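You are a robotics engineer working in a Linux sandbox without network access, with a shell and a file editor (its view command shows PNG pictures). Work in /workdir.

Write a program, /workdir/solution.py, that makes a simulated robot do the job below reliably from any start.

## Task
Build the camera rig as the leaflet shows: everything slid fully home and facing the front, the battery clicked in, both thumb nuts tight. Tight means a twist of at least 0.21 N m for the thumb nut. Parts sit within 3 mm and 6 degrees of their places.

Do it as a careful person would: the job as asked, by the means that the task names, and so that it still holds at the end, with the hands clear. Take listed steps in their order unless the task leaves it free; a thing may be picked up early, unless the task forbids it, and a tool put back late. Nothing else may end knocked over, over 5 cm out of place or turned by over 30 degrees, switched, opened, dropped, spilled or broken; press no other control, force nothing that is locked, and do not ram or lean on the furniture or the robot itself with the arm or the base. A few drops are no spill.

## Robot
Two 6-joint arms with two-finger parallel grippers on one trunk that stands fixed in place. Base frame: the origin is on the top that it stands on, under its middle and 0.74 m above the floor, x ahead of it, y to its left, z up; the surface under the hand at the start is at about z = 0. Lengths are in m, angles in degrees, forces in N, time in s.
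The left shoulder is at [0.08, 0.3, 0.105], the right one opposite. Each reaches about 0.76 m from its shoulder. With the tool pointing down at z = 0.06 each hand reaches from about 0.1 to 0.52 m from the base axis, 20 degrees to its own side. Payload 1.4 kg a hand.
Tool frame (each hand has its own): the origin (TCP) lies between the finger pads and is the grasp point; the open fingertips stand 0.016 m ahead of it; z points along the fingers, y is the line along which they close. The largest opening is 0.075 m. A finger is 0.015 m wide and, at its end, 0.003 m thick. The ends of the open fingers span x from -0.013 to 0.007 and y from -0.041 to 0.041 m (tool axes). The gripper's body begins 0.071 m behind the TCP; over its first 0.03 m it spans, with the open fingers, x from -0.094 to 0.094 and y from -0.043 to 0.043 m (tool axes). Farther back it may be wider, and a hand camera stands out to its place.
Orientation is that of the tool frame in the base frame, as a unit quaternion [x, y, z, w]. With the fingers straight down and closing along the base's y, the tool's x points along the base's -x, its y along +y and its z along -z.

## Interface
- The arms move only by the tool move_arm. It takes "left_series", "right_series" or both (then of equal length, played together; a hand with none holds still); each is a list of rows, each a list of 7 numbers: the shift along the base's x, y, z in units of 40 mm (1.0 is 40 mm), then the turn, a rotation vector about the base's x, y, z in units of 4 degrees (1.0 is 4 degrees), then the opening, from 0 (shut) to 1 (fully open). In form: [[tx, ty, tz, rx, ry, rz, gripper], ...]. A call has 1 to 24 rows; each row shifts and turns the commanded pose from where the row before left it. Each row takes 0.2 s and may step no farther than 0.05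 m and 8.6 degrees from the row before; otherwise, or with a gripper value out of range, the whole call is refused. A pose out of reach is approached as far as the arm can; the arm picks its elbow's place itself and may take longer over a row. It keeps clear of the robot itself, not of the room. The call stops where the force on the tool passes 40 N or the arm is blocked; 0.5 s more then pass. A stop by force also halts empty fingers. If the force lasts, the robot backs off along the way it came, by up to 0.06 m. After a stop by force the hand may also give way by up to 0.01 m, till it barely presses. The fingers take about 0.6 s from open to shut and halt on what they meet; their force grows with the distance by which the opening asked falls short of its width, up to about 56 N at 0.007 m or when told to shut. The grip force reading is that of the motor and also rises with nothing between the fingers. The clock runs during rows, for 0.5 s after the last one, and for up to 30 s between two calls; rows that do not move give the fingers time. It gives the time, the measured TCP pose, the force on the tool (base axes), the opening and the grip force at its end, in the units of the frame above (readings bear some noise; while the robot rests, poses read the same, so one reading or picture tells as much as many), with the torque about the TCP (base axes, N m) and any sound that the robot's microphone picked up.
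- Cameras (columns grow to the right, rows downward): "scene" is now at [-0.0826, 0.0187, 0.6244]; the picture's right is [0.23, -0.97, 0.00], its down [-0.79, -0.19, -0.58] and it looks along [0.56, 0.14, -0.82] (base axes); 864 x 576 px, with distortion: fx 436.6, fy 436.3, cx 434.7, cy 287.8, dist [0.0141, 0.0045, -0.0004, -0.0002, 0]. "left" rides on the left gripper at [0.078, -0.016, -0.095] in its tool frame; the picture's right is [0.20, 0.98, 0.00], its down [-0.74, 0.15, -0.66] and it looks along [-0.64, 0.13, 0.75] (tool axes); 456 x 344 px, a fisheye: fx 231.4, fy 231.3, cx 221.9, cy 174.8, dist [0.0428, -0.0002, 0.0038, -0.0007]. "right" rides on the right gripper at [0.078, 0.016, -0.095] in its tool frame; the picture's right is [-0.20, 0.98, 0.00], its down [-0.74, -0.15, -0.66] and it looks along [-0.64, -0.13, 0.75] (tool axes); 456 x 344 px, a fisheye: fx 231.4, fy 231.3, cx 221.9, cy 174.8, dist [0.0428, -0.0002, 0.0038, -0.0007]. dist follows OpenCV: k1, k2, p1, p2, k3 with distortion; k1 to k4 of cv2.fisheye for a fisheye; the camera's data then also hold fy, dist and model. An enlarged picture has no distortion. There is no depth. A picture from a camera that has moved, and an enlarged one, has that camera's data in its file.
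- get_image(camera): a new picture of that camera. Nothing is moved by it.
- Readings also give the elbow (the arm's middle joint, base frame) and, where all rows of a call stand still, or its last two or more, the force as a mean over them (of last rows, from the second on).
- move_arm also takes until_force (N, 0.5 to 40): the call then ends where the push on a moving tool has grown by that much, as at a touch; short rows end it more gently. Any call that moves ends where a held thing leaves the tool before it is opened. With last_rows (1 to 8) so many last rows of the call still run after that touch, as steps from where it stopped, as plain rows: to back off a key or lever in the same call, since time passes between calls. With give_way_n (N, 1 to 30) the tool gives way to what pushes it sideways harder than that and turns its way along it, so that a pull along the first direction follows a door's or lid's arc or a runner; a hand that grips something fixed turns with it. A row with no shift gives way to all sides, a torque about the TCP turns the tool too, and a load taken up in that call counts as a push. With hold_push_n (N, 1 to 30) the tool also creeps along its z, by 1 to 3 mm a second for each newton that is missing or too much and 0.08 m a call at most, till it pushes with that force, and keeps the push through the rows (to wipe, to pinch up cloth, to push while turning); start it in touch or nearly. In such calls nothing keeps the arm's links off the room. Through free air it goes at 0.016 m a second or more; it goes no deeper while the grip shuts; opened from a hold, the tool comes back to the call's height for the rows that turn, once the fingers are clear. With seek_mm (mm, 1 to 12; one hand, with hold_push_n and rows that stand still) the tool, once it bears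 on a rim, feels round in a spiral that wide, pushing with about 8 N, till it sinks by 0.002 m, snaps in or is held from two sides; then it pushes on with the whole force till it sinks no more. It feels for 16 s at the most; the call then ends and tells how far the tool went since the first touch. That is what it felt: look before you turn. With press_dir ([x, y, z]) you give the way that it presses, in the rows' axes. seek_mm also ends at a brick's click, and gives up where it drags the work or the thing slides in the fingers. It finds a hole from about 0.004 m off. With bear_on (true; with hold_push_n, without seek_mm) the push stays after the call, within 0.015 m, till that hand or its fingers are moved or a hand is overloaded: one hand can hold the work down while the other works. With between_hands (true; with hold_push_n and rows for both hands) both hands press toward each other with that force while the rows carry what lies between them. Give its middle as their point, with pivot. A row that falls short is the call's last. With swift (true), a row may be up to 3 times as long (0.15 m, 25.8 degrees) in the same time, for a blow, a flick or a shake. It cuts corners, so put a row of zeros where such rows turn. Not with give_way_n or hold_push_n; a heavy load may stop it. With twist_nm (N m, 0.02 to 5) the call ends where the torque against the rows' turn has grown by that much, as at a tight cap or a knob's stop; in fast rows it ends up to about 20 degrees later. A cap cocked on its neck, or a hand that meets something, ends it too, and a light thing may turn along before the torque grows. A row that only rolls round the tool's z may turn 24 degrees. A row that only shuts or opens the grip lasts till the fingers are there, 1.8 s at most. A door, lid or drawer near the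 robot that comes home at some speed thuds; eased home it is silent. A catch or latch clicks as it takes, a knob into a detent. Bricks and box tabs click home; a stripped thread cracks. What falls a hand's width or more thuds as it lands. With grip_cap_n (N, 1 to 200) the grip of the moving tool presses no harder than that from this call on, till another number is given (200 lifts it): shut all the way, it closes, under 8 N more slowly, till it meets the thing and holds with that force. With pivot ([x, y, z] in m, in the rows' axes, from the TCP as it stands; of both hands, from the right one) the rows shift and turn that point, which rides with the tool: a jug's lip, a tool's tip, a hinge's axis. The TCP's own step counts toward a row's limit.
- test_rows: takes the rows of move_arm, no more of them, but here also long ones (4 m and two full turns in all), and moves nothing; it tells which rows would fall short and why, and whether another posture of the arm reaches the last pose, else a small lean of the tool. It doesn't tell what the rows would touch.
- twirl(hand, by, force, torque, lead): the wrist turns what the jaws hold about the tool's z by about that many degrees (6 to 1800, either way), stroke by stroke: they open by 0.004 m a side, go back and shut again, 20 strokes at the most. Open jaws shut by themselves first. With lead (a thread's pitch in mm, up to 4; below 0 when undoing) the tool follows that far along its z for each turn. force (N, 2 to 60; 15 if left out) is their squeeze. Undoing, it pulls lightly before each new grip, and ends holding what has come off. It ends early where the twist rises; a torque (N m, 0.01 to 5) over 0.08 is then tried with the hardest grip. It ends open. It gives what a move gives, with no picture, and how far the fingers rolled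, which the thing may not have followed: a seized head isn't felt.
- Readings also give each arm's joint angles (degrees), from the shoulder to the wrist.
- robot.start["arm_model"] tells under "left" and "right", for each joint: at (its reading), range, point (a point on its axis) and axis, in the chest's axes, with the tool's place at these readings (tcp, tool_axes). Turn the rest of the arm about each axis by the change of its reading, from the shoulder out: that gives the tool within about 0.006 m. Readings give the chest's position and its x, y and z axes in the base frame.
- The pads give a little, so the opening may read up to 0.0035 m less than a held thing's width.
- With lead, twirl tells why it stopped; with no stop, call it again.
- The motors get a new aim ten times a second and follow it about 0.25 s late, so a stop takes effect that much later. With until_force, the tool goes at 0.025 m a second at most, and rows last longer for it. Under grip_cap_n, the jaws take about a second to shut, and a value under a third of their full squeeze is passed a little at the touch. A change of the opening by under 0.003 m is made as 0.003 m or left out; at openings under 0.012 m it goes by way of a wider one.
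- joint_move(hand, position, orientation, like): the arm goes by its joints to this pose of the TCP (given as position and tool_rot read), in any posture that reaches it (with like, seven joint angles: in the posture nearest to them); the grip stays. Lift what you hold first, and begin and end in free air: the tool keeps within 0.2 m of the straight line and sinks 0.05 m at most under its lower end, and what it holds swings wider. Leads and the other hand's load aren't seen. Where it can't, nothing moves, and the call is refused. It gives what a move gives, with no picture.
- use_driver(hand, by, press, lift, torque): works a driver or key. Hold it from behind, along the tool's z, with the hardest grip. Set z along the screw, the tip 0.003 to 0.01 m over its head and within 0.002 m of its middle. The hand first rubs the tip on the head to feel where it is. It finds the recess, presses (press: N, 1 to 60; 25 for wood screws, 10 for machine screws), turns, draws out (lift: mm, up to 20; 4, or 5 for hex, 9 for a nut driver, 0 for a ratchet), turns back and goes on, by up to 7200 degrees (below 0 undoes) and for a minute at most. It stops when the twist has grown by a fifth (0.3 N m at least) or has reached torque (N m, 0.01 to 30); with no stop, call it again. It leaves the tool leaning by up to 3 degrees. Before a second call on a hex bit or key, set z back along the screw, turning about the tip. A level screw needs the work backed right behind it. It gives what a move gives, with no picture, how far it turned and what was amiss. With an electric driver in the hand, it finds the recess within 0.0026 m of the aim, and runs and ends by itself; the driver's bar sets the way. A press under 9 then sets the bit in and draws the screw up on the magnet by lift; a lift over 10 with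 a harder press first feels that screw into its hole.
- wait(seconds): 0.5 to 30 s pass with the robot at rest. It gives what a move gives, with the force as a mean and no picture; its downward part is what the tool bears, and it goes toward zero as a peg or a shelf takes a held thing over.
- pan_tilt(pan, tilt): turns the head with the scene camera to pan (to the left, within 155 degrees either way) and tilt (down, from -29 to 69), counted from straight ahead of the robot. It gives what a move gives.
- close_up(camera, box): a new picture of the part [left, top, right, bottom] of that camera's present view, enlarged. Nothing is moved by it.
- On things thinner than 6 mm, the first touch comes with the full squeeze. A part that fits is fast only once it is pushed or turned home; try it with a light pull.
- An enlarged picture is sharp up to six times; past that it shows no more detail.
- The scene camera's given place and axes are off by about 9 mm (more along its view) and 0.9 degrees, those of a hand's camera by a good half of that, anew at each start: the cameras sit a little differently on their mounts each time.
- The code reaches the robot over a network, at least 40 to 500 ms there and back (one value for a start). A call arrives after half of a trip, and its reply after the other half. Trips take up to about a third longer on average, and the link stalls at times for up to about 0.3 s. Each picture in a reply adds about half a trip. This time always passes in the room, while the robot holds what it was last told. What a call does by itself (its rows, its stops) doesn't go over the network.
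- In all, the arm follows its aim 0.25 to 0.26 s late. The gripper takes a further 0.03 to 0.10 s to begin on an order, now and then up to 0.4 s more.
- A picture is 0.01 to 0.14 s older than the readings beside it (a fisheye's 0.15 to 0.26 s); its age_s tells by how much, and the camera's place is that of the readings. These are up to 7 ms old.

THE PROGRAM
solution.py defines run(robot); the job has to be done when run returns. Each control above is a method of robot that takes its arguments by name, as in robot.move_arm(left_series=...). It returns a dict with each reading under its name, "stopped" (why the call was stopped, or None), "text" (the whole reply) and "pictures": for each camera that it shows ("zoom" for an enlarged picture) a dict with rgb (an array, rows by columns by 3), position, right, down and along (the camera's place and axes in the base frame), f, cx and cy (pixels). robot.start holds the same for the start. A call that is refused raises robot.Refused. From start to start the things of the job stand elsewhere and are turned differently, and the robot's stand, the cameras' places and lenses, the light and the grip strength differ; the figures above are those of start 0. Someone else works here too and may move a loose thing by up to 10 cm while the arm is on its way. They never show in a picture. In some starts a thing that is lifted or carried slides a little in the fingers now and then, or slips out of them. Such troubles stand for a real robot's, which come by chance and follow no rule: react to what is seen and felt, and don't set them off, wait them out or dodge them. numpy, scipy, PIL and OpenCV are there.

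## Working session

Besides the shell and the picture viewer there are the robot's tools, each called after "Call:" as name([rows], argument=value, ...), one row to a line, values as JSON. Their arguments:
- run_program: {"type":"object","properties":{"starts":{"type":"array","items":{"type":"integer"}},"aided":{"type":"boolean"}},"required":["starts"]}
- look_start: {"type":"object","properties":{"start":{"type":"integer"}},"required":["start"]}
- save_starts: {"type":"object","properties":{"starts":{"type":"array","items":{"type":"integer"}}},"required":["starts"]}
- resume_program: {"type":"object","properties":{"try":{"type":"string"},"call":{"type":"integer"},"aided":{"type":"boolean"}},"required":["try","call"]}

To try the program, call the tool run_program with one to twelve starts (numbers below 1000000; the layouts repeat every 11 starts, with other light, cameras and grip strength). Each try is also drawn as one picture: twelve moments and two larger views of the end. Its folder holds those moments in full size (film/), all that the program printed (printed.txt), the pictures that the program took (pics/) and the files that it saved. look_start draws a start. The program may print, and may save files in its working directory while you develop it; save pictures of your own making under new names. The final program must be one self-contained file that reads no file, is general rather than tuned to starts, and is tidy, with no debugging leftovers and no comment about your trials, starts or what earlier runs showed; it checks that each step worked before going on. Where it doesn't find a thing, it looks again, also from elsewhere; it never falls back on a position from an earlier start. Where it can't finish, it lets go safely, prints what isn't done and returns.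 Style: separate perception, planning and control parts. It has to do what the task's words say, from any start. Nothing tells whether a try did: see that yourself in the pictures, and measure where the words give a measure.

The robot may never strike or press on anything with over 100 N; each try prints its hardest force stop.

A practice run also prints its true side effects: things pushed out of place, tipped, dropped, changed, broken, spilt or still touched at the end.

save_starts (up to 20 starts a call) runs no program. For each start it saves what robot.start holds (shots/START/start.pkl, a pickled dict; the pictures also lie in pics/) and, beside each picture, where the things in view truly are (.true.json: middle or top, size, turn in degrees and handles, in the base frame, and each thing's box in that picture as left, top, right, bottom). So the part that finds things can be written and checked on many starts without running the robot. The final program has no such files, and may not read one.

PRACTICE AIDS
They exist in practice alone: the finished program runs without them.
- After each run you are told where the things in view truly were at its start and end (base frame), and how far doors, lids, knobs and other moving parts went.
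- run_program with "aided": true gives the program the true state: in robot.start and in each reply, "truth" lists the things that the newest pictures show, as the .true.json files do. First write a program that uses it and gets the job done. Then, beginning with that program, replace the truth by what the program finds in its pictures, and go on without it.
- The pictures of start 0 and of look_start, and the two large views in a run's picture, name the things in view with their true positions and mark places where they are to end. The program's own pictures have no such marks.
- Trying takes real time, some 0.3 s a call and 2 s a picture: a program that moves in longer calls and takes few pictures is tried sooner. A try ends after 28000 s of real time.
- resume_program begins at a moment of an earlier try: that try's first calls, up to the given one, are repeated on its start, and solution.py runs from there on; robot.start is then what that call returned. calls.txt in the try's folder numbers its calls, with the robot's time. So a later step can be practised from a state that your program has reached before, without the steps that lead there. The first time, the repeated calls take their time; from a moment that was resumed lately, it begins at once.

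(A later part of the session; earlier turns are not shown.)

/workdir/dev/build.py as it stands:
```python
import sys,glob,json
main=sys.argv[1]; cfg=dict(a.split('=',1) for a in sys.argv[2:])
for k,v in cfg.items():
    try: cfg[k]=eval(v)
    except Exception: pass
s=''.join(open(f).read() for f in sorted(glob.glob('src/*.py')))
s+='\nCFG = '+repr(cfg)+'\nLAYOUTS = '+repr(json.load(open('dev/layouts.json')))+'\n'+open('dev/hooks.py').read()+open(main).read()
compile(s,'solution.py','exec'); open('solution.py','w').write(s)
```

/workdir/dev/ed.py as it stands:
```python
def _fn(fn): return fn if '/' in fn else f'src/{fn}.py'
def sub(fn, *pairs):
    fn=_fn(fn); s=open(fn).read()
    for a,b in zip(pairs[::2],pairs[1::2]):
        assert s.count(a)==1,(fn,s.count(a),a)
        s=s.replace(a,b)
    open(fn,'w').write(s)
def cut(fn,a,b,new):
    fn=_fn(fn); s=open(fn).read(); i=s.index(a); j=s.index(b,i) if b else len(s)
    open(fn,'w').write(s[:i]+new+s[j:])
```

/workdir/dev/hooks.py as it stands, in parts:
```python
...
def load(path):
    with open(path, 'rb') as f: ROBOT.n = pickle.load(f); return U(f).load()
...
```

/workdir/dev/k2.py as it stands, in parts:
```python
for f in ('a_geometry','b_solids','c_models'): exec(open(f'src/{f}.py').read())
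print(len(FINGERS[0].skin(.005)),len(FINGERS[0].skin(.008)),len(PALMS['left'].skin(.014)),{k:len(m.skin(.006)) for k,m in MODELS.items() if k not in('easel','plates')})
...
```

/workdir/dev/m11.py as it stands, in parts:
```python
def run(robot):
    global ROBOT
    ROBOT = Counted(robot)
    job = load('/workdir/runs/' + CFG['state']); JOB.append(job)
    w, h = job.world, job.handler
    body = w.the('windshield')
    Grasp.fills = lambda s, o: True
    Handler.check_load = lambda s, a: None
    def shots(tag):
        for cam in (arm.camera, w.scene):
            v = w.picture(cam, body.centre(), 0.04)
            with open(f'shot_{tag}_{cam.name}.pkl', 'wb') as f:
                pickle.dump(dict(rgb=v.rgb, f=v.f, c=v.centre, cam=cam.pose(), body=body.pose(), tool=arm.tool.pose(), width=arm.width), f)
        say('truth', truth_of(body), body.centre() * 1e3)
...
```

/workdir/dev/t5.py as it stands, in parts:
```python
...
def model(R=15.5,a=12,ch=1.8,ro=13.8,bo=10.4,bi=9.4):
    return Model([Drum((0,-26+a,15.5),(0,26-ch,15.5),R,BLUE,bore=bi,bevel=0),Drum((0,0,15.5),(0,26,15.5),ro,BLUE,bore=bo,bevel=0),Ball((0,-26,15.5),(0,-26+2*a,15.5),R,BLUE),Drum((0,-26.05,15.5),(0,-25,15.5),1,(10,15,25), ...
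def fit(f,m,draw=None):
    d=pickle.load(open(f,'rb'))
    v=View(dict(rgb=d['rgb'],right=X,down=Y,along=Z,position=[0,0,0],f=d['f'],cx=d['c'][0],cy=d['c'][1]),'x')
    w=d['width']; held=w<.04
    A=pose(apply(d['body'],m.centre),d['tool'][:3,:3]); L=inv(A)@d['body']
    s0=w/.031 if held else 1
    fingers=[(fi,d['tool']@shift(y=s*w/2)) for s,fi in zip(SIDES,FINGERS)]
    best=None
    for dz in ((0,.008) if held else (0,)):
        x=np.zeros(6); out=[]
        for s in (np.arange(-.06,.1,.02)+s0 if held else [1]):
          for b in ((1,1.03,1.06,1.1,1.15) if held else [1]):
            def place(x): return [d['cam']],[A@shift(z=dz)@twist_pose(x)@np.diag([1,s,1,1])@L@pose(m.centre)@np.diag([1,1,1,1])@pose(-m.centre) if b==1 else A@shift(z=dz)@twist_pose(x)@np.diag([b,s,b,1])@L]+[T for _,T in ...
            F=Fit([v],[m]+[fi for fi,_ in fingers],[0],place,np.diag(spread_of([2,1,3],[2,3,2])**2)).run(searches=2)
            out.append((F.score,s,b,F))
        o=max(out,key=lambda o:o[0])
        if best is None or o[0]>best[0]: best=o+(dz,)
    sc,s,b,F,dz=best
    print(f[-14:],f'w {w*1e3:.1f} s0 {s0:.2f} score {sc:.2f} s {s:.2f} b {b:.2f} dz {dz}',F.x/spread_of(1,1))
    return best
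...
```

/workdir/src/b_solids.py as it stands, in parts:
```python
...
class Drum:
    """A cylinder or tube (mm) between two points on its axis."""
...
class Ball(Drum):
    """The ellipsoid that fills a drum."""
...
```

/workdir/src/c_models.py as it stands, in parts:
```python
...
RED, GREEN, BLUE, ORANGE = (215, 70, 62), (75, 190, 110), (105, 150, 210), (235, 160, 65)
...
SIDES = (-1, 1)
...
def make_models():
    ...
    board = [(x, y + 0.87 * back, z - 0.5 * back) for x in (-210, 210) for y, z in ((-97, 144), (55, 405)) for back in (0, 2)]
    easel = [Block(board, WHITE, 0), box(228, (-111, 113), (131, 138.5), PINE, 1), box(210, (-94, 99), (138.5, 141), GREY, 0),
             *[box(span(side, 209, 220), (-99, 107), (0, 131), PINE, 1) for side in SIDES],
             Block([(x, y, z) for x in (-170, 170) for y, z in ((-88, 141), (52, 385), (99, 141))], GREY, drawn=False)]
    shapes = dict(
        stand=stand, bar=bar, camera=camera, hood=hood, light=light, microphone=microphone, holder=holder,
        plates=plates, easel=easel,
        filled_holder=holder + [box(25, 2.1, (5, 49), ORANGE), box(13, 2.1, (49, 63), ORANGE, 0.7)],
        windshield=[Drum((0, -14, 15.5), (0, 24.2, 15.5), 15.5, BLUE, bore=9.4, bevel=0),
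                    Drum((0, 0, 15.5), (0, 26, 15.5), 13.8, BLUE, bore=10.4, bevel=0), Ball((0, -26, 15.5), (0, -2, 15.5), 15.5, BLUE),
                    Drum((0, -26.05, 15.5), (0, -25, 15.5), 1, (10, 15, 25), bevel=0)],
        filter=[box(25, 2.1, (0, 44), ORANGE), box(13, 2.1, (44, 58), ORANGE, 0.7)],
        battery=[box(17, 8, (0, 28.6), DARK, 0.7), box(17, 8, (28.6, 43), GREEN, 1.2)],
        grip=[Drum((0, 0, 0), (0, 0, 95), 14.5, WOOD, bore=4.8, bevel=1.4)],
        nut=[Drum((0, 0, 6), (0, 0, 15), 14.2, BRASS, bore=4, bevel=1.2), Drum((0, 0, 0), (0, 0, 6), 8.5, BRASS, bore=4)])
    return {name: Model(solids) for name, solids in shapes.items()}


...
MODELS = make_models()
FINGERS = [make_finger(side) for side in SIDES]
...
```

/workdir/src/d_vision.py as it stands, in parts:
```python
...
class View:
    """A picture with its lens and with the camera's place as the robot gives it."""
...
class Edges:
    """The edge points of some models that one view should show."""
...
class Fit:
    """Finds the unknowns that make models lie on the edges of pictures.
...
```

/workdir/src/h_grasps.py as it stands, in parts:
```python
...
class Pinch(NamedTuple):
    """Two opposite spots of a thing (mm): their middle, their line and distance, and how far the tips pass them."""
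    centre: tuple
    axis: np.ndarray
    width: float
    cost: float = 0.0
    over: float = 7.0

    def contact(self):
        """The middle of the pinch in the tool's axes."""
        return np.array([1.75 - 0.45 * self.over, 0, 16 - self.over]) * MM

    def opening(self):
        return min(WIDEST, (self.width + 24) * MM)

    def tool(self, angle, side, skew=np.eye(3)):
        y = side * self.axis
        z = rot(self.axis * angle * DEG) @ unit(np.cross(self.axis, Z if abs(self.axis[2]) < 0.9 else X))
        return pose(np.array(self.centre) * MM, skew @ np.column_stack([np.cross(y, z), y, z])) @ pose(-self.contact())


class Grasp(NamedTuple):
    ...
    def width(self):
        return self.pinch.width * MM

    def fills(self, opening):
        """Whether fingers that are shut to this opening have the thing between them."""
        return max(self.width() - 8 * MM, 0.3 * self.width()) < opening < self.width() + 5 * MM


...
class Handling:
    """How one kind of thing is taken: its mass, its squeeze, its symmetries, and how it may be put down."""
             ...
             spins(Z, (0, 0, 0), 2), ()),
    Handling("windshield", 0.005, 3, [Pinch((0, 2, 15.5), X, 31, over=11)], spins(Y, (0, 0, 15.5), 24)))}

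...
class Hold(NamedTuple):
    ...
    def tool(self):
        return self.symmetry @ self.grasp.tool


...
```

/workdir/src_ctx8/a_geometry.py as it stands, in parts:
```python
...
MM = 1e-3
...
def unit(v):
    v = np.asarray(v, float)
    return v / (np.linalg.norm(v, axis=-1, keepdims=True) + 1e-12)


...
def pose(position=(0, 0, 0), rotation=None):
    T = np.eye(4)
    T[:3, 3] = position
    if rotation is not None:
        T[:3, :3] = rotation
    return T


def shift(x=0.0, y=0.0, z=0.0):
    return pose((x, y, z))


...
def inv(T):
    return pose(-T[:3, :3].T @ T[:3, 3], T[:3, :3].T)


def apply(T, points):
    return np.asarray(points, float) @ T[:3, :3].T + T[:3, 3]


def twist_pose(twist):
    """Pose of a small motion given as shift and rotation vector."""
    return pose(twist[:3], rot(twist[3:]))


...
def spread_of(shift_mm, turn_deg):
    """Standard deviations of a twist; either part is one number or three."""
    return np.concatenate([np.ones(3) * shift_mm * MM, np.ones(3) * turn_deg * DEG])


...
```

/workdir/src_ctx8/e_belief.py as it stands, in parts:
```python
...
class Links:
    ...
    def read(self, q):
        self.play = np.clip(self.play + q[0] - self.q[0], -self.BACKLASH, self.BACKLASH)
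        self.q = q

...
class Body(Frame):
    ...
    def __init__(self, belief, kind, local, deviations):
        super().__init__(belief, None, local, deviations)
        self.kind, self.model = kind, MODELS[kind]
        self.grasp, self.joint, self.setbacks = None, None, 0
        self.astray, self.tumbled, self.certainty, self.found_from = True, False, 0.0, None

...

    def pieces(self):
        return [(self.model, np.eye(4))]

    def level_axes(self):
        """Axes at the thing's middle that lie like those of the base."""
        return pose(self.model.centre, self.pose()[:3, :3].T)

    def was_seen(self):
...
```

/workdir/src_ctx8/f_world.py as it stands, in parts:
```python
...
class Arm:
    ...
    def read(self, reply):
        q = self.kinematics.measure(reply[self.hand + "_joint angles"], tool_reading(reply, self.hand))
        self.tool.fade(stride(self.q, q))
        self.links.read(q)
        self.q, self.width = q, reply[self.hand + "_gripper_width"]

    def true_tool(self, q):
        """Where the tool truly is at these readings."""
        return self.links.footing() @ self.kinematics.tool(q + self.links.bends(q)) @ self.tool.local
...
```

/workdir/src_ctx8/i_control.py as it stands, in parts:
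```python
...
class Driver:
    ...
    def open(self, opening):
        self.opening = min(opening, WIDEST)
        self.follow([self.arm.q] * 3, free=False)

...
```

View /workdir/out/a.png

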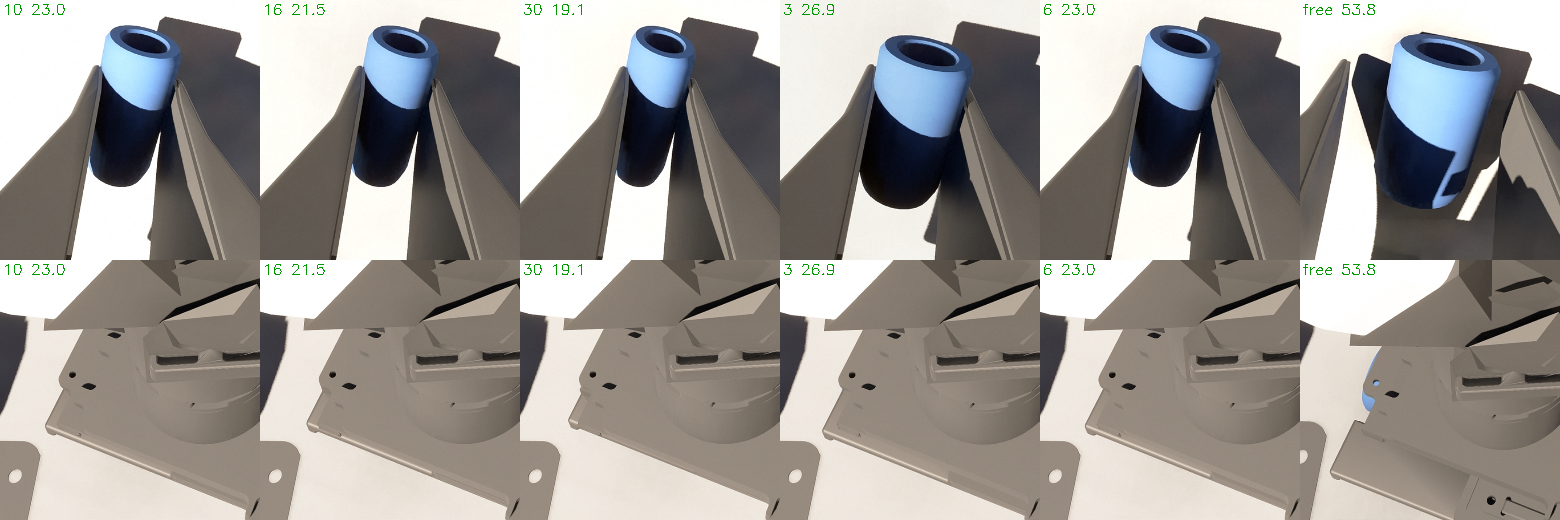

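```bash
cd /workdir && cat > dev/t6.py <<'E'
exec(open('dev/t5.py').read().split("def fit(")[0])
def view(f):
    d=pickle.load(open(f,'rb'))
    return d,View(dict(rgb=d['rgb'],right=X,down=Y,along=Z,position=[0,0,0],f=d['f'],cx=d['c'][0],cy=d['c'][1]),'x')
def draw(v,F):
    cams,poses=F.place(F.x); px=Edges(v,cams[0],F.models,poses,F.wanted,3,1500).pixels
    im=(255*(v.rgb[:,:,::-1]/255.)**.6).astype('u1').copy()
    for x,y in np.rint(px).astype(int): im[y,x]=(255,0,255)
    return im
def free(f,m):
    d,v=view(f); A=pose(apply(d['body'],m.centre),d['tool'][:3,:3]); L=inv(A)@d['body']
    fingers=[(fi,d['tool']@shift(y=s*d['width']/2)) for s,fi in zip(SIDES,FINGERS)]
    F=Fit([v],[m]+[fi for fi,_ in fingers],[0],lambda x:([d['cam']],[A@twist_pose(x)@L]+[T for _,T in fingers]),np.diag(spread_of(1.5,1.5)**2)).run(searches=2)
    return F,v,A@twist_pose(F.x),L,d
FREE=sorted(f for f in glob.glob('runs/04[79]*/shot_*free_*.pkl') if 'scene' not in f)
if sys.argv[1]=='shape':
    p=dict(R=15.5,a=12,ch=1.8,ro=13.8,bo=10.4,bi=9.4)
    for k,vals in (('a',(8,9,10,11,12,13)),('ro',(13.2,13.5,13.8,14.1)),('ch',(1.2,1.5,1.8,2.1)),('bo',(10,10.3,10.6,10.9)),('bi',(9,9.3,9.6,9.9)),('R',(15.1,15.3,15.5,15.7))):
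        sc=[np.mean([free(f,model(**{**p,k:v}))[0].score for f in FREE]) for v in vals]; p[k]=vals[int(np.argmax(sc))]; print(k,vals,np.array(sc))
    print(p); ims=[draw(*free(f,model(**p))[1::-1]) for f in FREE]
    cv2.imwrite('out/a.png',np.hstack([cv2.resize(i,(456,456)) for i in ims[1:]]))
else:
    m=MODELS['windshield']; ims=[]
    for f in FREE[1:]:
        F0,_,A,L,d0=free(f,m); d,v=view(f.replace('free','table')); w=d['width']
        fingers=[(fi,d['tool']@shift(y=s*w/2)) for s,fi in zip(SIDES,FINGERS)]
        B=pose(apply(d['body'],m.centre),d['tool'][:3,:3]); R=inv(A@L)@A; R[:3,3]=m.centre
        y=R[:3,1]; y=unit(y*[1,0,1]); Q=pose(m.centre,np.column_stack([y,Y,np.cross(y,Y)]))
        out=[]
        for s in np.arange(-.02,.11,.02)+w/.031:
          for b in (1,1.04,1.08,1.12,1.16):
            for l in (1,1.04,1.08,1.12):
              S=Q@np.diag([s,l,b,1])@inv(Q)
              F=Fit([v],[m]+[fi for fi,_ in fingers],[0],lambda x,S=S:([d['cam']],[A@twist_pose(x)@L@S]+[T for _,T in fingers]),np.diag(spread_of([.4,1,.4],[.5,.5,.7])**2)).run(searches=1)
              out.append((F.score,s,b,l,F))
        out.sort(key=lambda o:-o[0])
        for o in out[:3]: print(f'w {w*1e3:.1f} s0 {w/.031:.2f}',np.array(o[:4]),o[4].x/spread_of(1,1))
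        ims.append(draw(v,out[0][4]))
    cv2.imwrite('out/a.png',np.hstack([cv2.resize(i,(456,456)) for i in ims]))
E
time python3 dev/t6.py shape
```

```text
a (8, 9, 10, 11, 12, 13) [0.97 1.03 1.05 1.06 1.04 1.03]
ro (13.2, 13.5, 13.8, 14.1) [1.   1.03 1.06 1.07]
ch (1.2, 1.5, 1.8, 2.1) [1.09 1.09 1.07 1.07]
bo (10, 10.3, 10.6, 10.9) [1.11 1.1  1.07 1.02]
bi (9, 9.3, 9.6, 9.9) [1.08 1.11 1.11 1.1 ]
R (15.1, 15.3, 15.5, 15.7) [1.05 1.1  1.11 1.08]
{'R': 15.5, 'a': 11, 'ch': 1.5, 'ro': 14.1, 'bo': 10, 'bi': 9.3}
real	0m6.346s
user	0m11.928s
sys	0m0.139s
```

View /workdir/out/a.png

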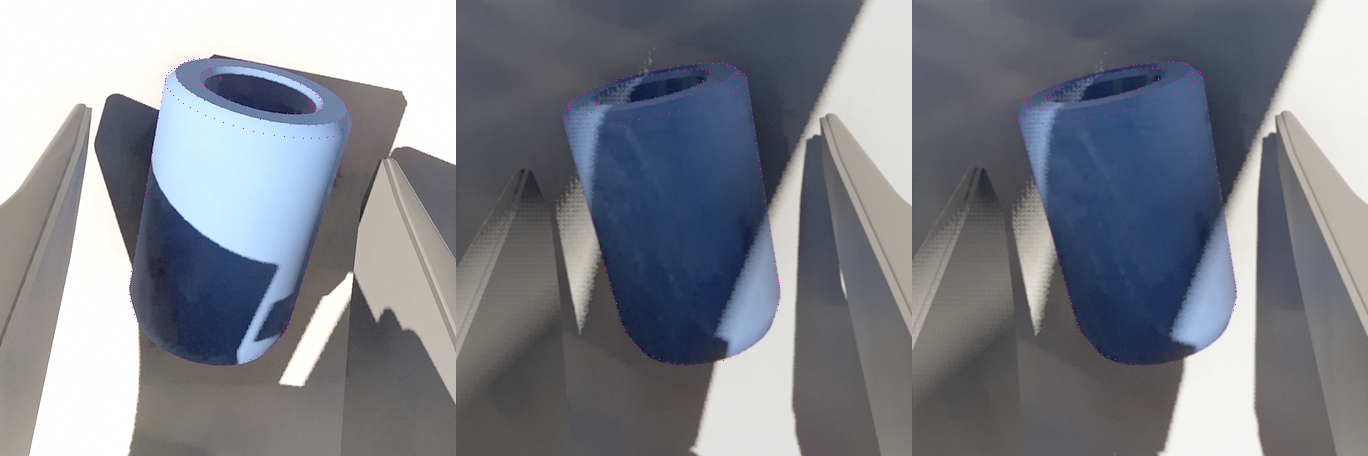

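```bash
cd /workdir && python3 - <<'E'
exec(open('dev/ed.py').read())
cut('c_models','        windshield=[','        filter=[','''        windshield=[Drum((0, -15, 15.5), (0, 24.5, 15.5), 15.5, BLUE, bore=9.3, bevel=0),
                    Drum((0, 0, 15.5), (0, 26, 15.5), 14.1, BLUE, bore=10.1, bevel=0), Ball((0, -26, 15.5), (0, -4, 15.5), 15.5, BLUE),
                    Drum((0, -26.05, 15.5), (0, -25, 15.5), 1, (10, 15, 25), bevel=0)],
''')
E
time python3 dev/t6.py squash
```

```text
w 23.0 s0 0.74 [1.01 0.76 1.   1.  ] [ 0.16 -0.35  0.09 -0.07  0.05  0.19]
w 23.0 s0 0.74 [0.99 0.76 1.04 1.  ] [ 0.05 -0.34  0.33 -0.11 -0.19  0.23]
w 23.0 s0 0.74 [0.95 0.76 1.08 1.  ] [-0.04 -0.35  0.52 -0.19 -0.42  0.35]
w 20.7 s0 0.67 [0.91 0.69 1.04 1.  ] [-0.1   0.73 -0.1   0.01  0.   -0.02]
w 20.7 s0 0.67 [0.91 0.69 1.   1.  ] [-0.05  0.74 -0.24 -0.01  0.19 -0.12]
w 20.7 s0 0.67 [0.9  0.71 1.04 1.  ] [-0.25  0.72  0.14  0.1  -0.1  -0.08]
w 25.4 s0 0.82 [0.93 0.84 1.   1.  ] [ 0.36  0.53  0.25  0.05 -0.03 -0.35]
w 25.4 s0 0.82 [0.9  0.84 1.04 1.  ] [ 0.3   0.55  0.42  0.06 -0.19 -0.4 ]
w 25.4 s0 0.82 [0.89 0.84 1.08 1.  ] [ 0.23  0.56  0.56  0.09 -0.37 -0.42]
real	0m13.482s
user	0m26.167s
sys	0m0.115s
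```

View /workdir/out/a.png

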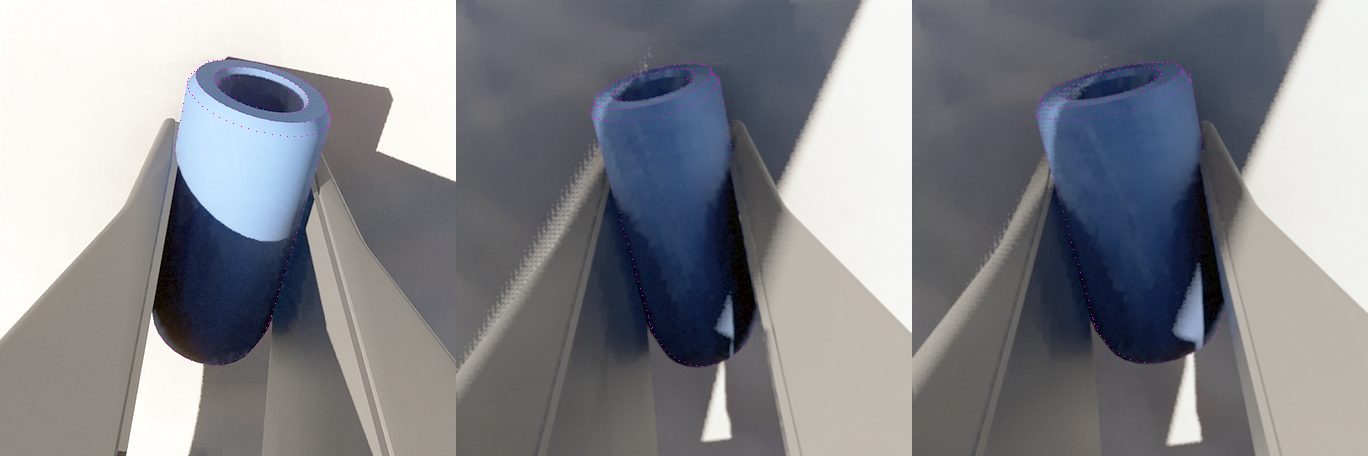

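```bash
cd /workdir && python3 - <<'E'
exec(open('dev/ed.py').read())
sub('e_belief','''    def pieces(self):
        return [(self.model, np.eye(4))]
''','''    def pieces(self):
        """The thing's shape; foam is as flat as the fingers press it."""
        if self.grasp is None or not self.grasp.pinch.soft:
            return [(self.model, np.eye(4))]
        axes, share = pose(self.model.centre, self.grasp.tool[:3, :3]), (self.pressed_to + 0.6 * MM) / self.grasp.width()
        return [(self.model, axes @ np.diag([1, np.clip(share, 0.4, 1), 1, 1]) @ inv(axes))]
''','self.grasp, self.joint, self.setbacks = None, None, 0','self.grasp, self.pressed_to, self.joint, self.setbacks = None, 0.0, None, 0')
sub('f_world','''        self.q, self.width = q, reply[self.hand + "_gripper_width"]
''','''        self.q, self.width = q, reply[self.hand + "_gripper_width"]
        if self.load is not None:
            self.load.pressed_to = self.width
''')
sub('h_grasps','''    over: float = 7.0
''','''    over: float = 7.0
    soft: bool = False
''','''        return max(self.width() - 8 * MM, 0.3 * self.width()) < opening < self.width() + 5 * MM''',
'''        give = 0.55 * self.width() if self.pinch.soft else min(8 * MM, 0.7 * self.width())
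        return self.width() - give < opening < self.width() + 5 * MM''',
'Handling("windshield", 0.005, 3, [Pinch((0, 2, 15.5), X, 31, over=11)]','Handling("windshield", 0.005, 8, [Pinch((0, -2, 15.5), X, 31, over=10, soft=True)]')
E
python3 dev/build.py dev/m10.py state=046_start105/state_filter.pkl setbacks=3 peek=1
```

```text
(no output)
```

Call:
resume_program(try="046_start105", call=835, aided=true)

```text
start 105: the program ran to its end; ended at 2141 s after 161 calls; force stops 0; side effects: vr muff is still touched; picture: runs/050_start105/film.png
truly, at the start (base frame, m): rig stand middle [0.407, 0.159, 0.082], turned -135.0 degrees; compact camera middle [0.553, 0.317, 0.035], turned -166.0 degrees; lens hood middle [0.528, 0.456, 0.025], turned 108.0 degrees; wooden grip middle [0.693, 0.392, 0.048], turned 50.0 degrees; wooden grip middle [0.16, -0.058, 0.048], turned 81.0 degrees; top bar middle [0.268, 0.426, 0.009], turned -127.0 degrees; camera light middle [0.09, -0.102, 0.03], turned -56.0 degrees; colour filter middle [0.243, 0.019, 0.034], turned -123.0 degrees; shotgun microphone middle [0.264, -0.097, 0.024], turned -170.0 degrees; foam windshield middle [0.105, 0.153, 0.015], turned -17.0 degrees; camera battery middle [0.422, 0.411, 0.008], turned 123.0 degrees; thumb nut middle [0.343, 0.273, 0.008], turned -114.0 degrees; thumb nut middle [0.245, 0.145, 0.008], turned -112.0 degrees; filter holder middle [0.243, 0.019, 0.011], turned -123.0 degrees; rig leaflet middle [0.575, -0.01, 0.273], turned -135.0 degrees
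truly, at the end (base frame, m): rig stand middle [0.406, 0.16, 0.082], turned -135.0 degrees; compact camera middle [0.398, 0.169, 0.075], turned -135.0 degrees; lens hood middle [0.372, 0.194, 0.079], turned -135.0 degrees; wooden grip middle [0.484, 0.231, 0.087], turned -23.0 degrees; wooden grip middle [0.335, 0.083, 0.087], turned 93.0 degrees; top bar middle [0.401, 0.165, 0.144], turned -135.0 degrees; camera light middle [0.44, 0.19, 0.177], turned -134.0 degrees; colour filter middle [0.435, 0.195, 0.195], turned -134.0 degrees; shotgun microphone middle [0.373, 0.129, 0.171], turned -135.0 degrees; foam windshield middle [0.323, 0.179, 0.186], turned -174.0 degrees; camera battery middle [0.39, 0.137, 0.104], turned 45.0 degrees; thumb nut middle [0.484, 0.231, 0.154], turned -94.0 degrees; thumb nut middle [0.335, 0.082, 0.154], turned 128.0 degrees; filter holder middle [0.244, 0.018, 0.011], turned -123.0 degrees; rig leaflet middle [0.575, -0.01, 0.273], turned -135.0 degrees
Setback: there is no free way for the right arm.
Setback: there is no free way for the right arm.
Setback: the right arm was stopped: out of reach.
Setback: the right arm was stopped: out of reach.
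```

```bash
cd /workdir && grep -vE "  see [lrs] [^w].*([^DE]|D )$|SAVED|  reach|trials|home_in|overlook" runs/050*/log.txt | sed -E 's/ +/ /g' | cut -c1-170
```

```text
835 ===== windshield cpu 0 09:56:57
835 plan_leg windshield l(0, -2, 15.5)10deg cost 5.3 put [ 0.15 -0.07]
838 see l windshield 1.21 294mm [-0.9 2.7 0.3 0.3 0.1 -0.2] 
840 see l windshield 1.17 329mm [-0.5 1.0 3.3 -0.1 0.1 -0.2] 
842 see l windshield 1.15 350mm [0.2 0.7 1.0 -0.1 0.0 -0.1] 
844 seize 23.0/31 8.7
846 see l windshield 0.94 320mm [-0.4 0.7 -0.5 0.0 -0.4 -0.9] 
846 check_load [0.7 0.2 1.9 0.5 0.5 -0.6]
849 see l windshield 1.03 318mm [-0.2 0.2 0.4 0.1 -0.4 -0.3] 
849 check_load [0.5 0.4 2.2 0.8 0.5 -0.7]
850 see s windshield 0.95 330mm [1.4 -0.3 0.7 0.4 -0.4 0.2] 
857 see l windshield 1.13 350mm [0.7 -0.9 3.9 -0.0 0.0 0.9] 
857 plan_leg windshield r(0, -2, 15.5)25deg cost 2.5 seat
864 see r windshield 0.96 172mm [-1.8 1.7 1.4 0.1 0.2 -0.6] 
864 see r holder 1.02 292mm [-0.5 -0.7 0.1 -0.2 -0.2 2.1] WIDE
866 see r windshield 1.11 182mm [-0.3 0.3 3.2 0.2 -0.0 0.2] 
868 see r windshield 1.15 191mm [0.2 0.7 1.2 0.1 -0.0 0.1] 
870 seize 23.8/31 6.3
872 see r windshield 0.91 158mm [0.6 0.8 0.6 0.7 -0.1 0.2] 
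872 check_load [-0.1 -0.2 2.2 -0.0 -0.5 0.2]
872 TROUBLE there is no free way for the right arm
872 ===== windshield cpu 15 09:58:16
873 TROUBLE there is no free way for the right arm
873 ===== windshield cpu 17 09:58:22
876 see r windshield 0.89 152mm [0.3 -0.1 0.1 -0.8 -0.1 -0.4] 
876 check_load [-0.2 -0.2 2.4 0.2 -0.9 -0.1]
877 see s windshield 1.13 220mm [0.7 -1.0 -0.7 -0.6 -0.7 0.6] 
884 see r windshield 1.15 192mm [2.4 -0.5 0.3 0.4 0.0 -0.2] 
884 plan_leg windshield r(0, -2, 15.5)25deg cost 2.8 seat
886 see r windshield 1.05 206mm [-0.3 -1.0 0.1 -0.6 0.0 0.0] 
888 see r windshield 1.13 189mm [2.1 0.5 -0.1 0.4 0.0 -0.2] 
890 see r windshield 1.18 191mm [0.7 0.6 -0.0 0.0 -0.0 -0.1] 
892 seize 24.2/31 5.3
894 see r windshield 0.85 170mm [0.1 0.8 -0.5 -1.1 -0.1 1.1] 
894 check_load [0.3 0.0 1.3 0.5 -0.6 -0.7]
898 see r windshield 1.11 179mm [-0.2 0.0 0.0 0.2 -0.0 0.5] 
898 check_load [0.5 0.0 1.1 0.5 -0.2 -0.6]
899 see r bar 0.89 616mm [-1.7 0.5 0.7 0.0 0.3 0.3] WIDE
899 see r windshield 1.04 144mm [-0.4 0.4 0.1 0.5 -0.0 -0.4] 
900 see r windshield 1.08 151mm [-0.1 0.0 -0.1 0.2 0.0 -0.0] 
901 see s stand 0.83 129mm [-0.1 -0.7 0.0 -0.1 0.1 -0.6] WIDE
901 see s windshield 1.19 95mm [-1.9 -1.3 0.6 0.3 0.4 0.6] 
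903 see r windshield 1.08 134mm [2.6 -0.1 -0.3 -0.2 -0.0 0.7] WIDE
904 see s windshield 1.16 97mm [-3.5 -0.9 0.5 0.1 0.6 -0.6] 
904 approach [[0.0, -47.5, 0.6]] doubt [0.6 0.3 0.4 0.4 1.0 0.9]
911 try_mouth 0 False [[0.2, -38.3, 0.2]] [-4. -3. 0.]
912 see r windshield 0.89 122mm [0.5 0.4 -0.1 -0.1 -0.1 0.1] 
913 see s windshield 1.04 88mm [-0.9 0.3 0.5 -0.0 0.5 -0.2] 
919 try_mouth 1 False [[-0.9, -38.5, 0.3]] [-3. -4. -0.]
921 see r windshield 1.06 162mm [0.2 0.2 -0.1 -0.0 -0.0 0.1] 
921 check_load [1.1 0.1 0.5 -0.5 0.7 -0.7]
922 see r windshield 1.08 124mm [0.1 0.2 -0.1 -0.1 -0.0 -0.0] 
923 see s windshield 1.09 97mm [-1.0 -0.1 0.4 0.1 0.3 0.2] 
929 try_mouth 2 False [[0.8, -38.4, -0.9]] [-3. -3. -1.]
939 try_mouth 3 False [[-0.2, -38.3, -0.5]] [-2. -3. -1.]
940 see r windshield 0.85 138mm [0.3 0.2 -0.1 -0.1 -0.1 -0.1] 
941 see s windshield 1.07 92mm [-0.8 0.2 0.4 -0.1 0.4 0.0] 
951 try_mouth 4 False [[0.1, -38.7, -0.3]] [-3. -3. -1.]
953 see r windshield 1.04 161mm [0.3 0.1 -0.1 -0.1 -0.1 -0.0] 
953 check_load [1.1 0.2 0.4 -0.8 0.8 -0.9]
954 see r windshield 1.02 136mm [0.2 0.1 -0.1 -0.1 -0.1 -0.1] 
955 see s windshield 1.02 88mm [-1.1 -0.1 0.4 0.0 0.4 0.1] 
964 try_mouth 5 False [[0.5, -38.6, -2.0]] [-3. -3. -1.]
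968 try_mouth 6 False [[-2.0, -38.3, -1.2]] [-3. -4. -0.]
969 see r windshield 0.92 125mm [0.1 0.1 -0.1 -0.2 -0.0 0.0] 
970 see s windshield 1.11 94mm [-0.7 0.1 0.3 0.0 0.3 0.1] 
974 try_mouth 7 False [[0.4, -38.8, 0.5]] [-3. -4. -0.]
976 see r windshield 0.97 159mm [0.2 0.1 -0.1 0.1 -0.1 -0.1] 
976 check_load [1.1 0.2 0.4 -1.1 0.8 -1.0]
977 see r windshield 0.98 141mm [0.2 0.1 -0.1 -0.1 -0.1 -0.1] 
978 see s stand 0.90 63mm [-0.4 0.1 0.0 -0.0 0.0 -0.1] WIDE
978 see s windshield 1.02 92mm [-0.8 -0.1 0.3 0.0 0.4 0.1] 
987 try_mouth 8 False [[-1.1, -37.9, -2.8]] [-4. -4. -0.]
991 try_mouth 9 False [[-1.5, -38.2, 0.4]] [-2. -2. 0.]
992 see r windshield 1.04 132mm [2.3 -0.1 -0.2 -0.1 -0.0 3.3] WIDE
993 see s windshield 1.09 82mm [-2.5 0.1 0.3 0.1 0.3 -1.1] 
995 text: right hand out of reach, approached as far as the arm can: row 1 (row 1: the arm would meet the other arm; short by 0.004 m and 0.0 degrees)
995 TROUBLE the right arm was stopped: out of reach
995 SEND from [81.0, 38.0, 92.0, -39.0, -65.0, -88.0] to [81.0, 37.0, 94.0, -41.0, -64.0, -89.0] 8 at [81.0, 36.0, 95.0, -41.0, -64.0, -88.0] [-0.3 -4. 0.9]
995 ===== windshield cpu 27 10:02:30
996 text: right hand out of reach, approached as far as the arm can: row 1 (row 1: the arm would meet the other arm; short by 0.006 m and 1.0 degrees)
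996 TROUBLE the right arm was stopped: out of reach
996 SEND from [81.0, 36.0, 95.0, -41.0, -64.0, -88.0] to [81.0, 37.0, 94.0, -40.0, -64.0, -88.0] 2 at [81.0, 36.0, 95.0, -41.0, -64.0, -88.0] [ 0.4 -3.2 -0.4]
996 ===== windshield cpu 27 10:02:31
996 FINISHED ['camera', 'battery', 'hood', 'left grip', 'right grip', 'top bar', 'left nut', 'right nut', 'light', 'microphone', 'filter'] cpu 27 10:02:31
```

```bash
cd /workdir && ls runs/050*/film/ && python3 -c "
import cv2,glob
im=cv2.imread(glob.glob('runs/050*/film.png')[0]); print(im.shape); h=im.shape[0]; cv2.imwrite('out/a.png',im[h//2:])" && cat src/g_paths.py && grep -n "LIMB_RADII\|def limbs" -A8 src/a_geometry.py | head -50
```

```text
00_1809s.png
01_1809s.png
02_1906s.png
03_1906s.png
04_1906s.png
05_2007s.png
06_2007s.png
07_2114s.png
08_2114s.png
09_2114s.png
10_2141s.png
11_2141s.png
(1000, 1280, 3)


# =====================================================================================
# Planning: free space and paths
# =====================================================================================

LEVERS = np.array([0.5, 0.5, 0.42, 0.27, 0.2, 0.14])
FAR = 0.05


def stride(a, b):
    """About how far the hand travels between two postures."""
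    return np.linalg.norm((b - a) * LEVERS, axis=-1)


def between(a, b, step):
    return a + np.linspace(0, 1, int(stride(a, b) / step) + 2)[:, None] * (b - a)


def distance_field(model, T):
    """The distance of points from a placed model; it is rough beyond `within`."""
    back = inv(T)

    def distance(points, within):
        local = apply(back, points)
        found = model.box_distance(local)
        near = found < within
        if near.any():
            found[near] = model.distance(local[near])
        return found

    return distance


class Space:
    """Tells how far an arm, with a given opening and load, stays from everything else."""

    def __init__(self, arm, obstacles, wall, opening, load=None):
        self.arm, self.wall = arm, wall
        self.obstacles = [(distance_field(model, T), apply(T, model.centre), model.radius) for model, T in obstacles]
        parts = [(finger.skin(7 * MM) + side * opening / 2 * Y, 0.0) for side, finger in zip(SIDES, FINGERS)]
        parts.append((PALMS[arm.hand].skin(14 * MM), 4 * MM))
        if load is not None:
            parts.append((apply(load[1], load[0].skin(7 * MM)), 0.0))
        self.points = np.vstack([points for points, _ in parts])
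        self.pads = np.concatenate([np.full(len(points), pad) for points, pad in parts])
        self.centres = (self.points.min(1) + self.points.max(1)) / 2
        self.radii = np.linalg.norm(self.points - self.centres[:, None], axis=2).max(1) + self.pads
        counts = (0, 6, 2, 6, 2, 2)
        self.bead_limb = np.repeat(np.arange(6), counts)
        self.bead_share = np.concatenate([(np.arange(n) + 1) / n for n in counts if n])[:, None]
        self.bead_radii = Kinematics.LIMB_RADII[self.bead_limb] + 5 * MM

    def narrow(self, gaps, tools, centres, distance):
        """Lowers the gaps to those that the hand and its load leave to a distance field."""
        rough = distance(centres, gaps.max() + self.radii) - self.radii
        postures, groups = np.nonzero(rough < gaps[:, None])
        if len(postures):
            points = self.points[groups] @ tools[postures, :3, :3].transpose(0, 2, 1) + tools[postures, None, :3, 3]
            np.minimum.at(gaps, postures, distance(points, gaps.max() + 4 * MM).min(1) - self.pads[groups])

    def height(self, q):
        """About how far the hand and its load stay above the table."""
        tools = self.arm.true_tool(q)
        return (tools[:, 2, :3] @ self.centres.T - 0.5 * self.radii).min(1) + tools[:, 2, 3]

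    def clearance(self, q, far=FAR):
        """The smallest gap in each posture (n, 6), or `far` where it is wider."""
        tools, read = self.arm.true_tool(q), self.arm.kinematics.tool(q)
        centres, read_centres = [self.centres @ T[:, :3, :3].transpose(0, 2, 1) + T[:, None, :3, 3] for T in (tools, read)]
        limbs = self.arm.kinematics.limbs(q)
        beads = limbs[:, self.bead_limb, 0] * (1 - self.bead_share) + limbs[:, self.bead_limb, 1] * self.bead_share
        everything = np.concatenate([beads, centres], 1).reshape(-1, 3)
        low, high = everything.min(0), everything.max(0)
        fields = [lambda points, _: points[..., 2], lambda points, _: points @ self.wall[:3] + self.wall[3]]
        fields += [field for field, middle, radius in self.obstacles
                   if np.linalg.norm(middle - np.clip(middle, low, high)) < radius + far + 0.06]
        gaps = np.full(len(q), far)
        for distance in fields:
            np.minimum(gaps, (distance(beads, far + 0.06) - self.bead_radii).min(1), out=gaps)
            self.narrow(gaps, tools, centres, distance)
        for mount in MOUNTS:
            self.narrow(gaps, read, read_centres, distance_field(mount, np.eye(4)))
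        for limb in (0, 1):
            start, along = limbs[:, None, limb, 0], limbs[:, None, limb, 1] - limbs[:, None, limb, 0]
            share = np.clip(((centres - start) * along).sum(2) / (along * along).sum(2), 0, 1)[..., None]
            own = np.linalg.norm(centres - start - share * along, axis=2) - Kinematics.LIMB_RADII[limb]
            np.minimum(gaps, (own - 0.7 * self.radii).min(1), out=gaps)
        return gaps


class Router:
    """Finds a way between two postures that keeps a gap to everything and a height above the table."""

    def __init__(self, space, start, goal, wanted, height):
        self.space, self.kinematics, self.wanted, self.height = space, space.arm.kinematics, wanted, height
        self.ends = np.array([start, goal])
        self.end_gaps, self.end_heights = space.clearance(self.ends), space.height(self.ends)
        self.outreach = min(0.09, self.kinematics.outreach(self.ends).min() - 0.01)
        self.random = np.random.default_rng(1)

    def allowed(self, q):
        """Whether postures keep the gap and the height; both shrink toward the two ends to what these have."""
        away = stride(q[:, None], self.ends)
        gap = np.minimum(self.wanted, (np.minimum(self.end_gaps, 0.7 * self.end_gaps) - MM + 0.1 * away).min(1))
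        height = np.minimum(self.height, (self.end_heights - 0.01 + 0.4 * away).min(1))
        return ((self.space.clearance(q, self.wanted + MM) > gap) & (self.space.height(q) > height)
                & (self.kinematics.outreach(q) > self.outreach))

    def free(self, a, b):
        return all(self.allowed(between(a, b, step)).all() for step in (0.08, 0.012))

    def stops(self, count, width):
        """Free postures: above and behind both ends, and all round the straight way."""
        tools = self.kinematics.tool(self.ends)[self.random.integers(0, 2, count)]
        up, back = self.random.uniform(0, 0.15, (2, count, 1))
        tools[:, :3, 3] += up * Z - back * tools[:, :3, 2]
        raised = self.kinematics.solve(tools)[0]
        along = self.ends[0] + self.random.uniform(-0.1, 1.1, (count, 1)) * (self.ends[1] - self.ends[0])
        along += width * self.random.uniform(0, 1, (count, 1)) * (self.random.normal(size=(count, 6)) - [0, 0.8, 0, 0, 0, 0])
        q = np.clip(np.vstack([raised, along]), self.kinematics.low + 3 * DEG, self.kinematics.high - 3 * DEG)
        q = q[self.allowed(q)]
        return q[np.argsort(stride(q[:, None], self.ends).sum(1) * self.random.uniform(1, 1.3, len(q)))]

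    def find(self):
        if self.free(*self.ends):
            return list(self.ends)
        trees = [[self.ends[0]]], [[self.ends[1]]]
        for width in (0.4, 0.7, 1.0, 1.4):
            for stop in self.stops(25, width):
                joined = []
                for tree in trees:
                    nearest = sorted(tree[1:], key=lambda way: stride(way[-1], stop))[:2]
                    way = next((way for way in tree[:1] + nearest if self.free(way[-1], stop)), None)
                    if way:
                        tree.append(way + [stop])
                        joined.append(way)
                if len(joined) == 2:
                    return self.shorten(joined[0] + [stop] + joined[1][::-1])
        return None

    def shorten(self, way):
        for i in range(len(way) - 2, 0, -1):
            if self.free(way[i - 1], way[i + 1]):
                del way[i]
        return way
106:    LIMB_RADII = np.array([0.05, 0.045, 0.05, 0.04, 0.04, 0.036])
107-
108-    def __init__(self, hand, model):
109-        self.sign = -1.0 if hand == "left" else 1.0
110-        self.base = np.array([model["point"][0][0], model["point"][0][1], 0.0])
111-        ends = [self.from_reading(end) for end in np.array(model["range"], float).T]
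112-        self.low, self.high = np.minimum(*ends), np.maximum(*ends)
113-
114-    def from_reading(self, angles):
--
165:    def limbs(self, q):
166:        """The links as rods: their ends (..., 6, 2, 3). LIMB_RADII holds their radii."""
167-        points, axes, _ = self.chain(q)
168-        base, shoulder, elbow, wrist, centre = np.moveaxis(points[..., :5, :], -2, 0)
169-        length, rise = self.FORE
170-        across = (rise * (wrist - elbow) + length * np.cross(wrist - elbow, axes[..., 2, :])) / (length ** 2 + rise ** 2)
171-        crank, housing = elbow + rise * across, centre + 0.06 * axes[..., 4, :]
172-        ends = (base, shoulder), (shoulder, elbow), (elbow, crank), (crank, wrist), (wrist, housing), (housing, centre)
173-        return np.stack([np.stack(pair, -2) for pair in ends], -3)
174-
```

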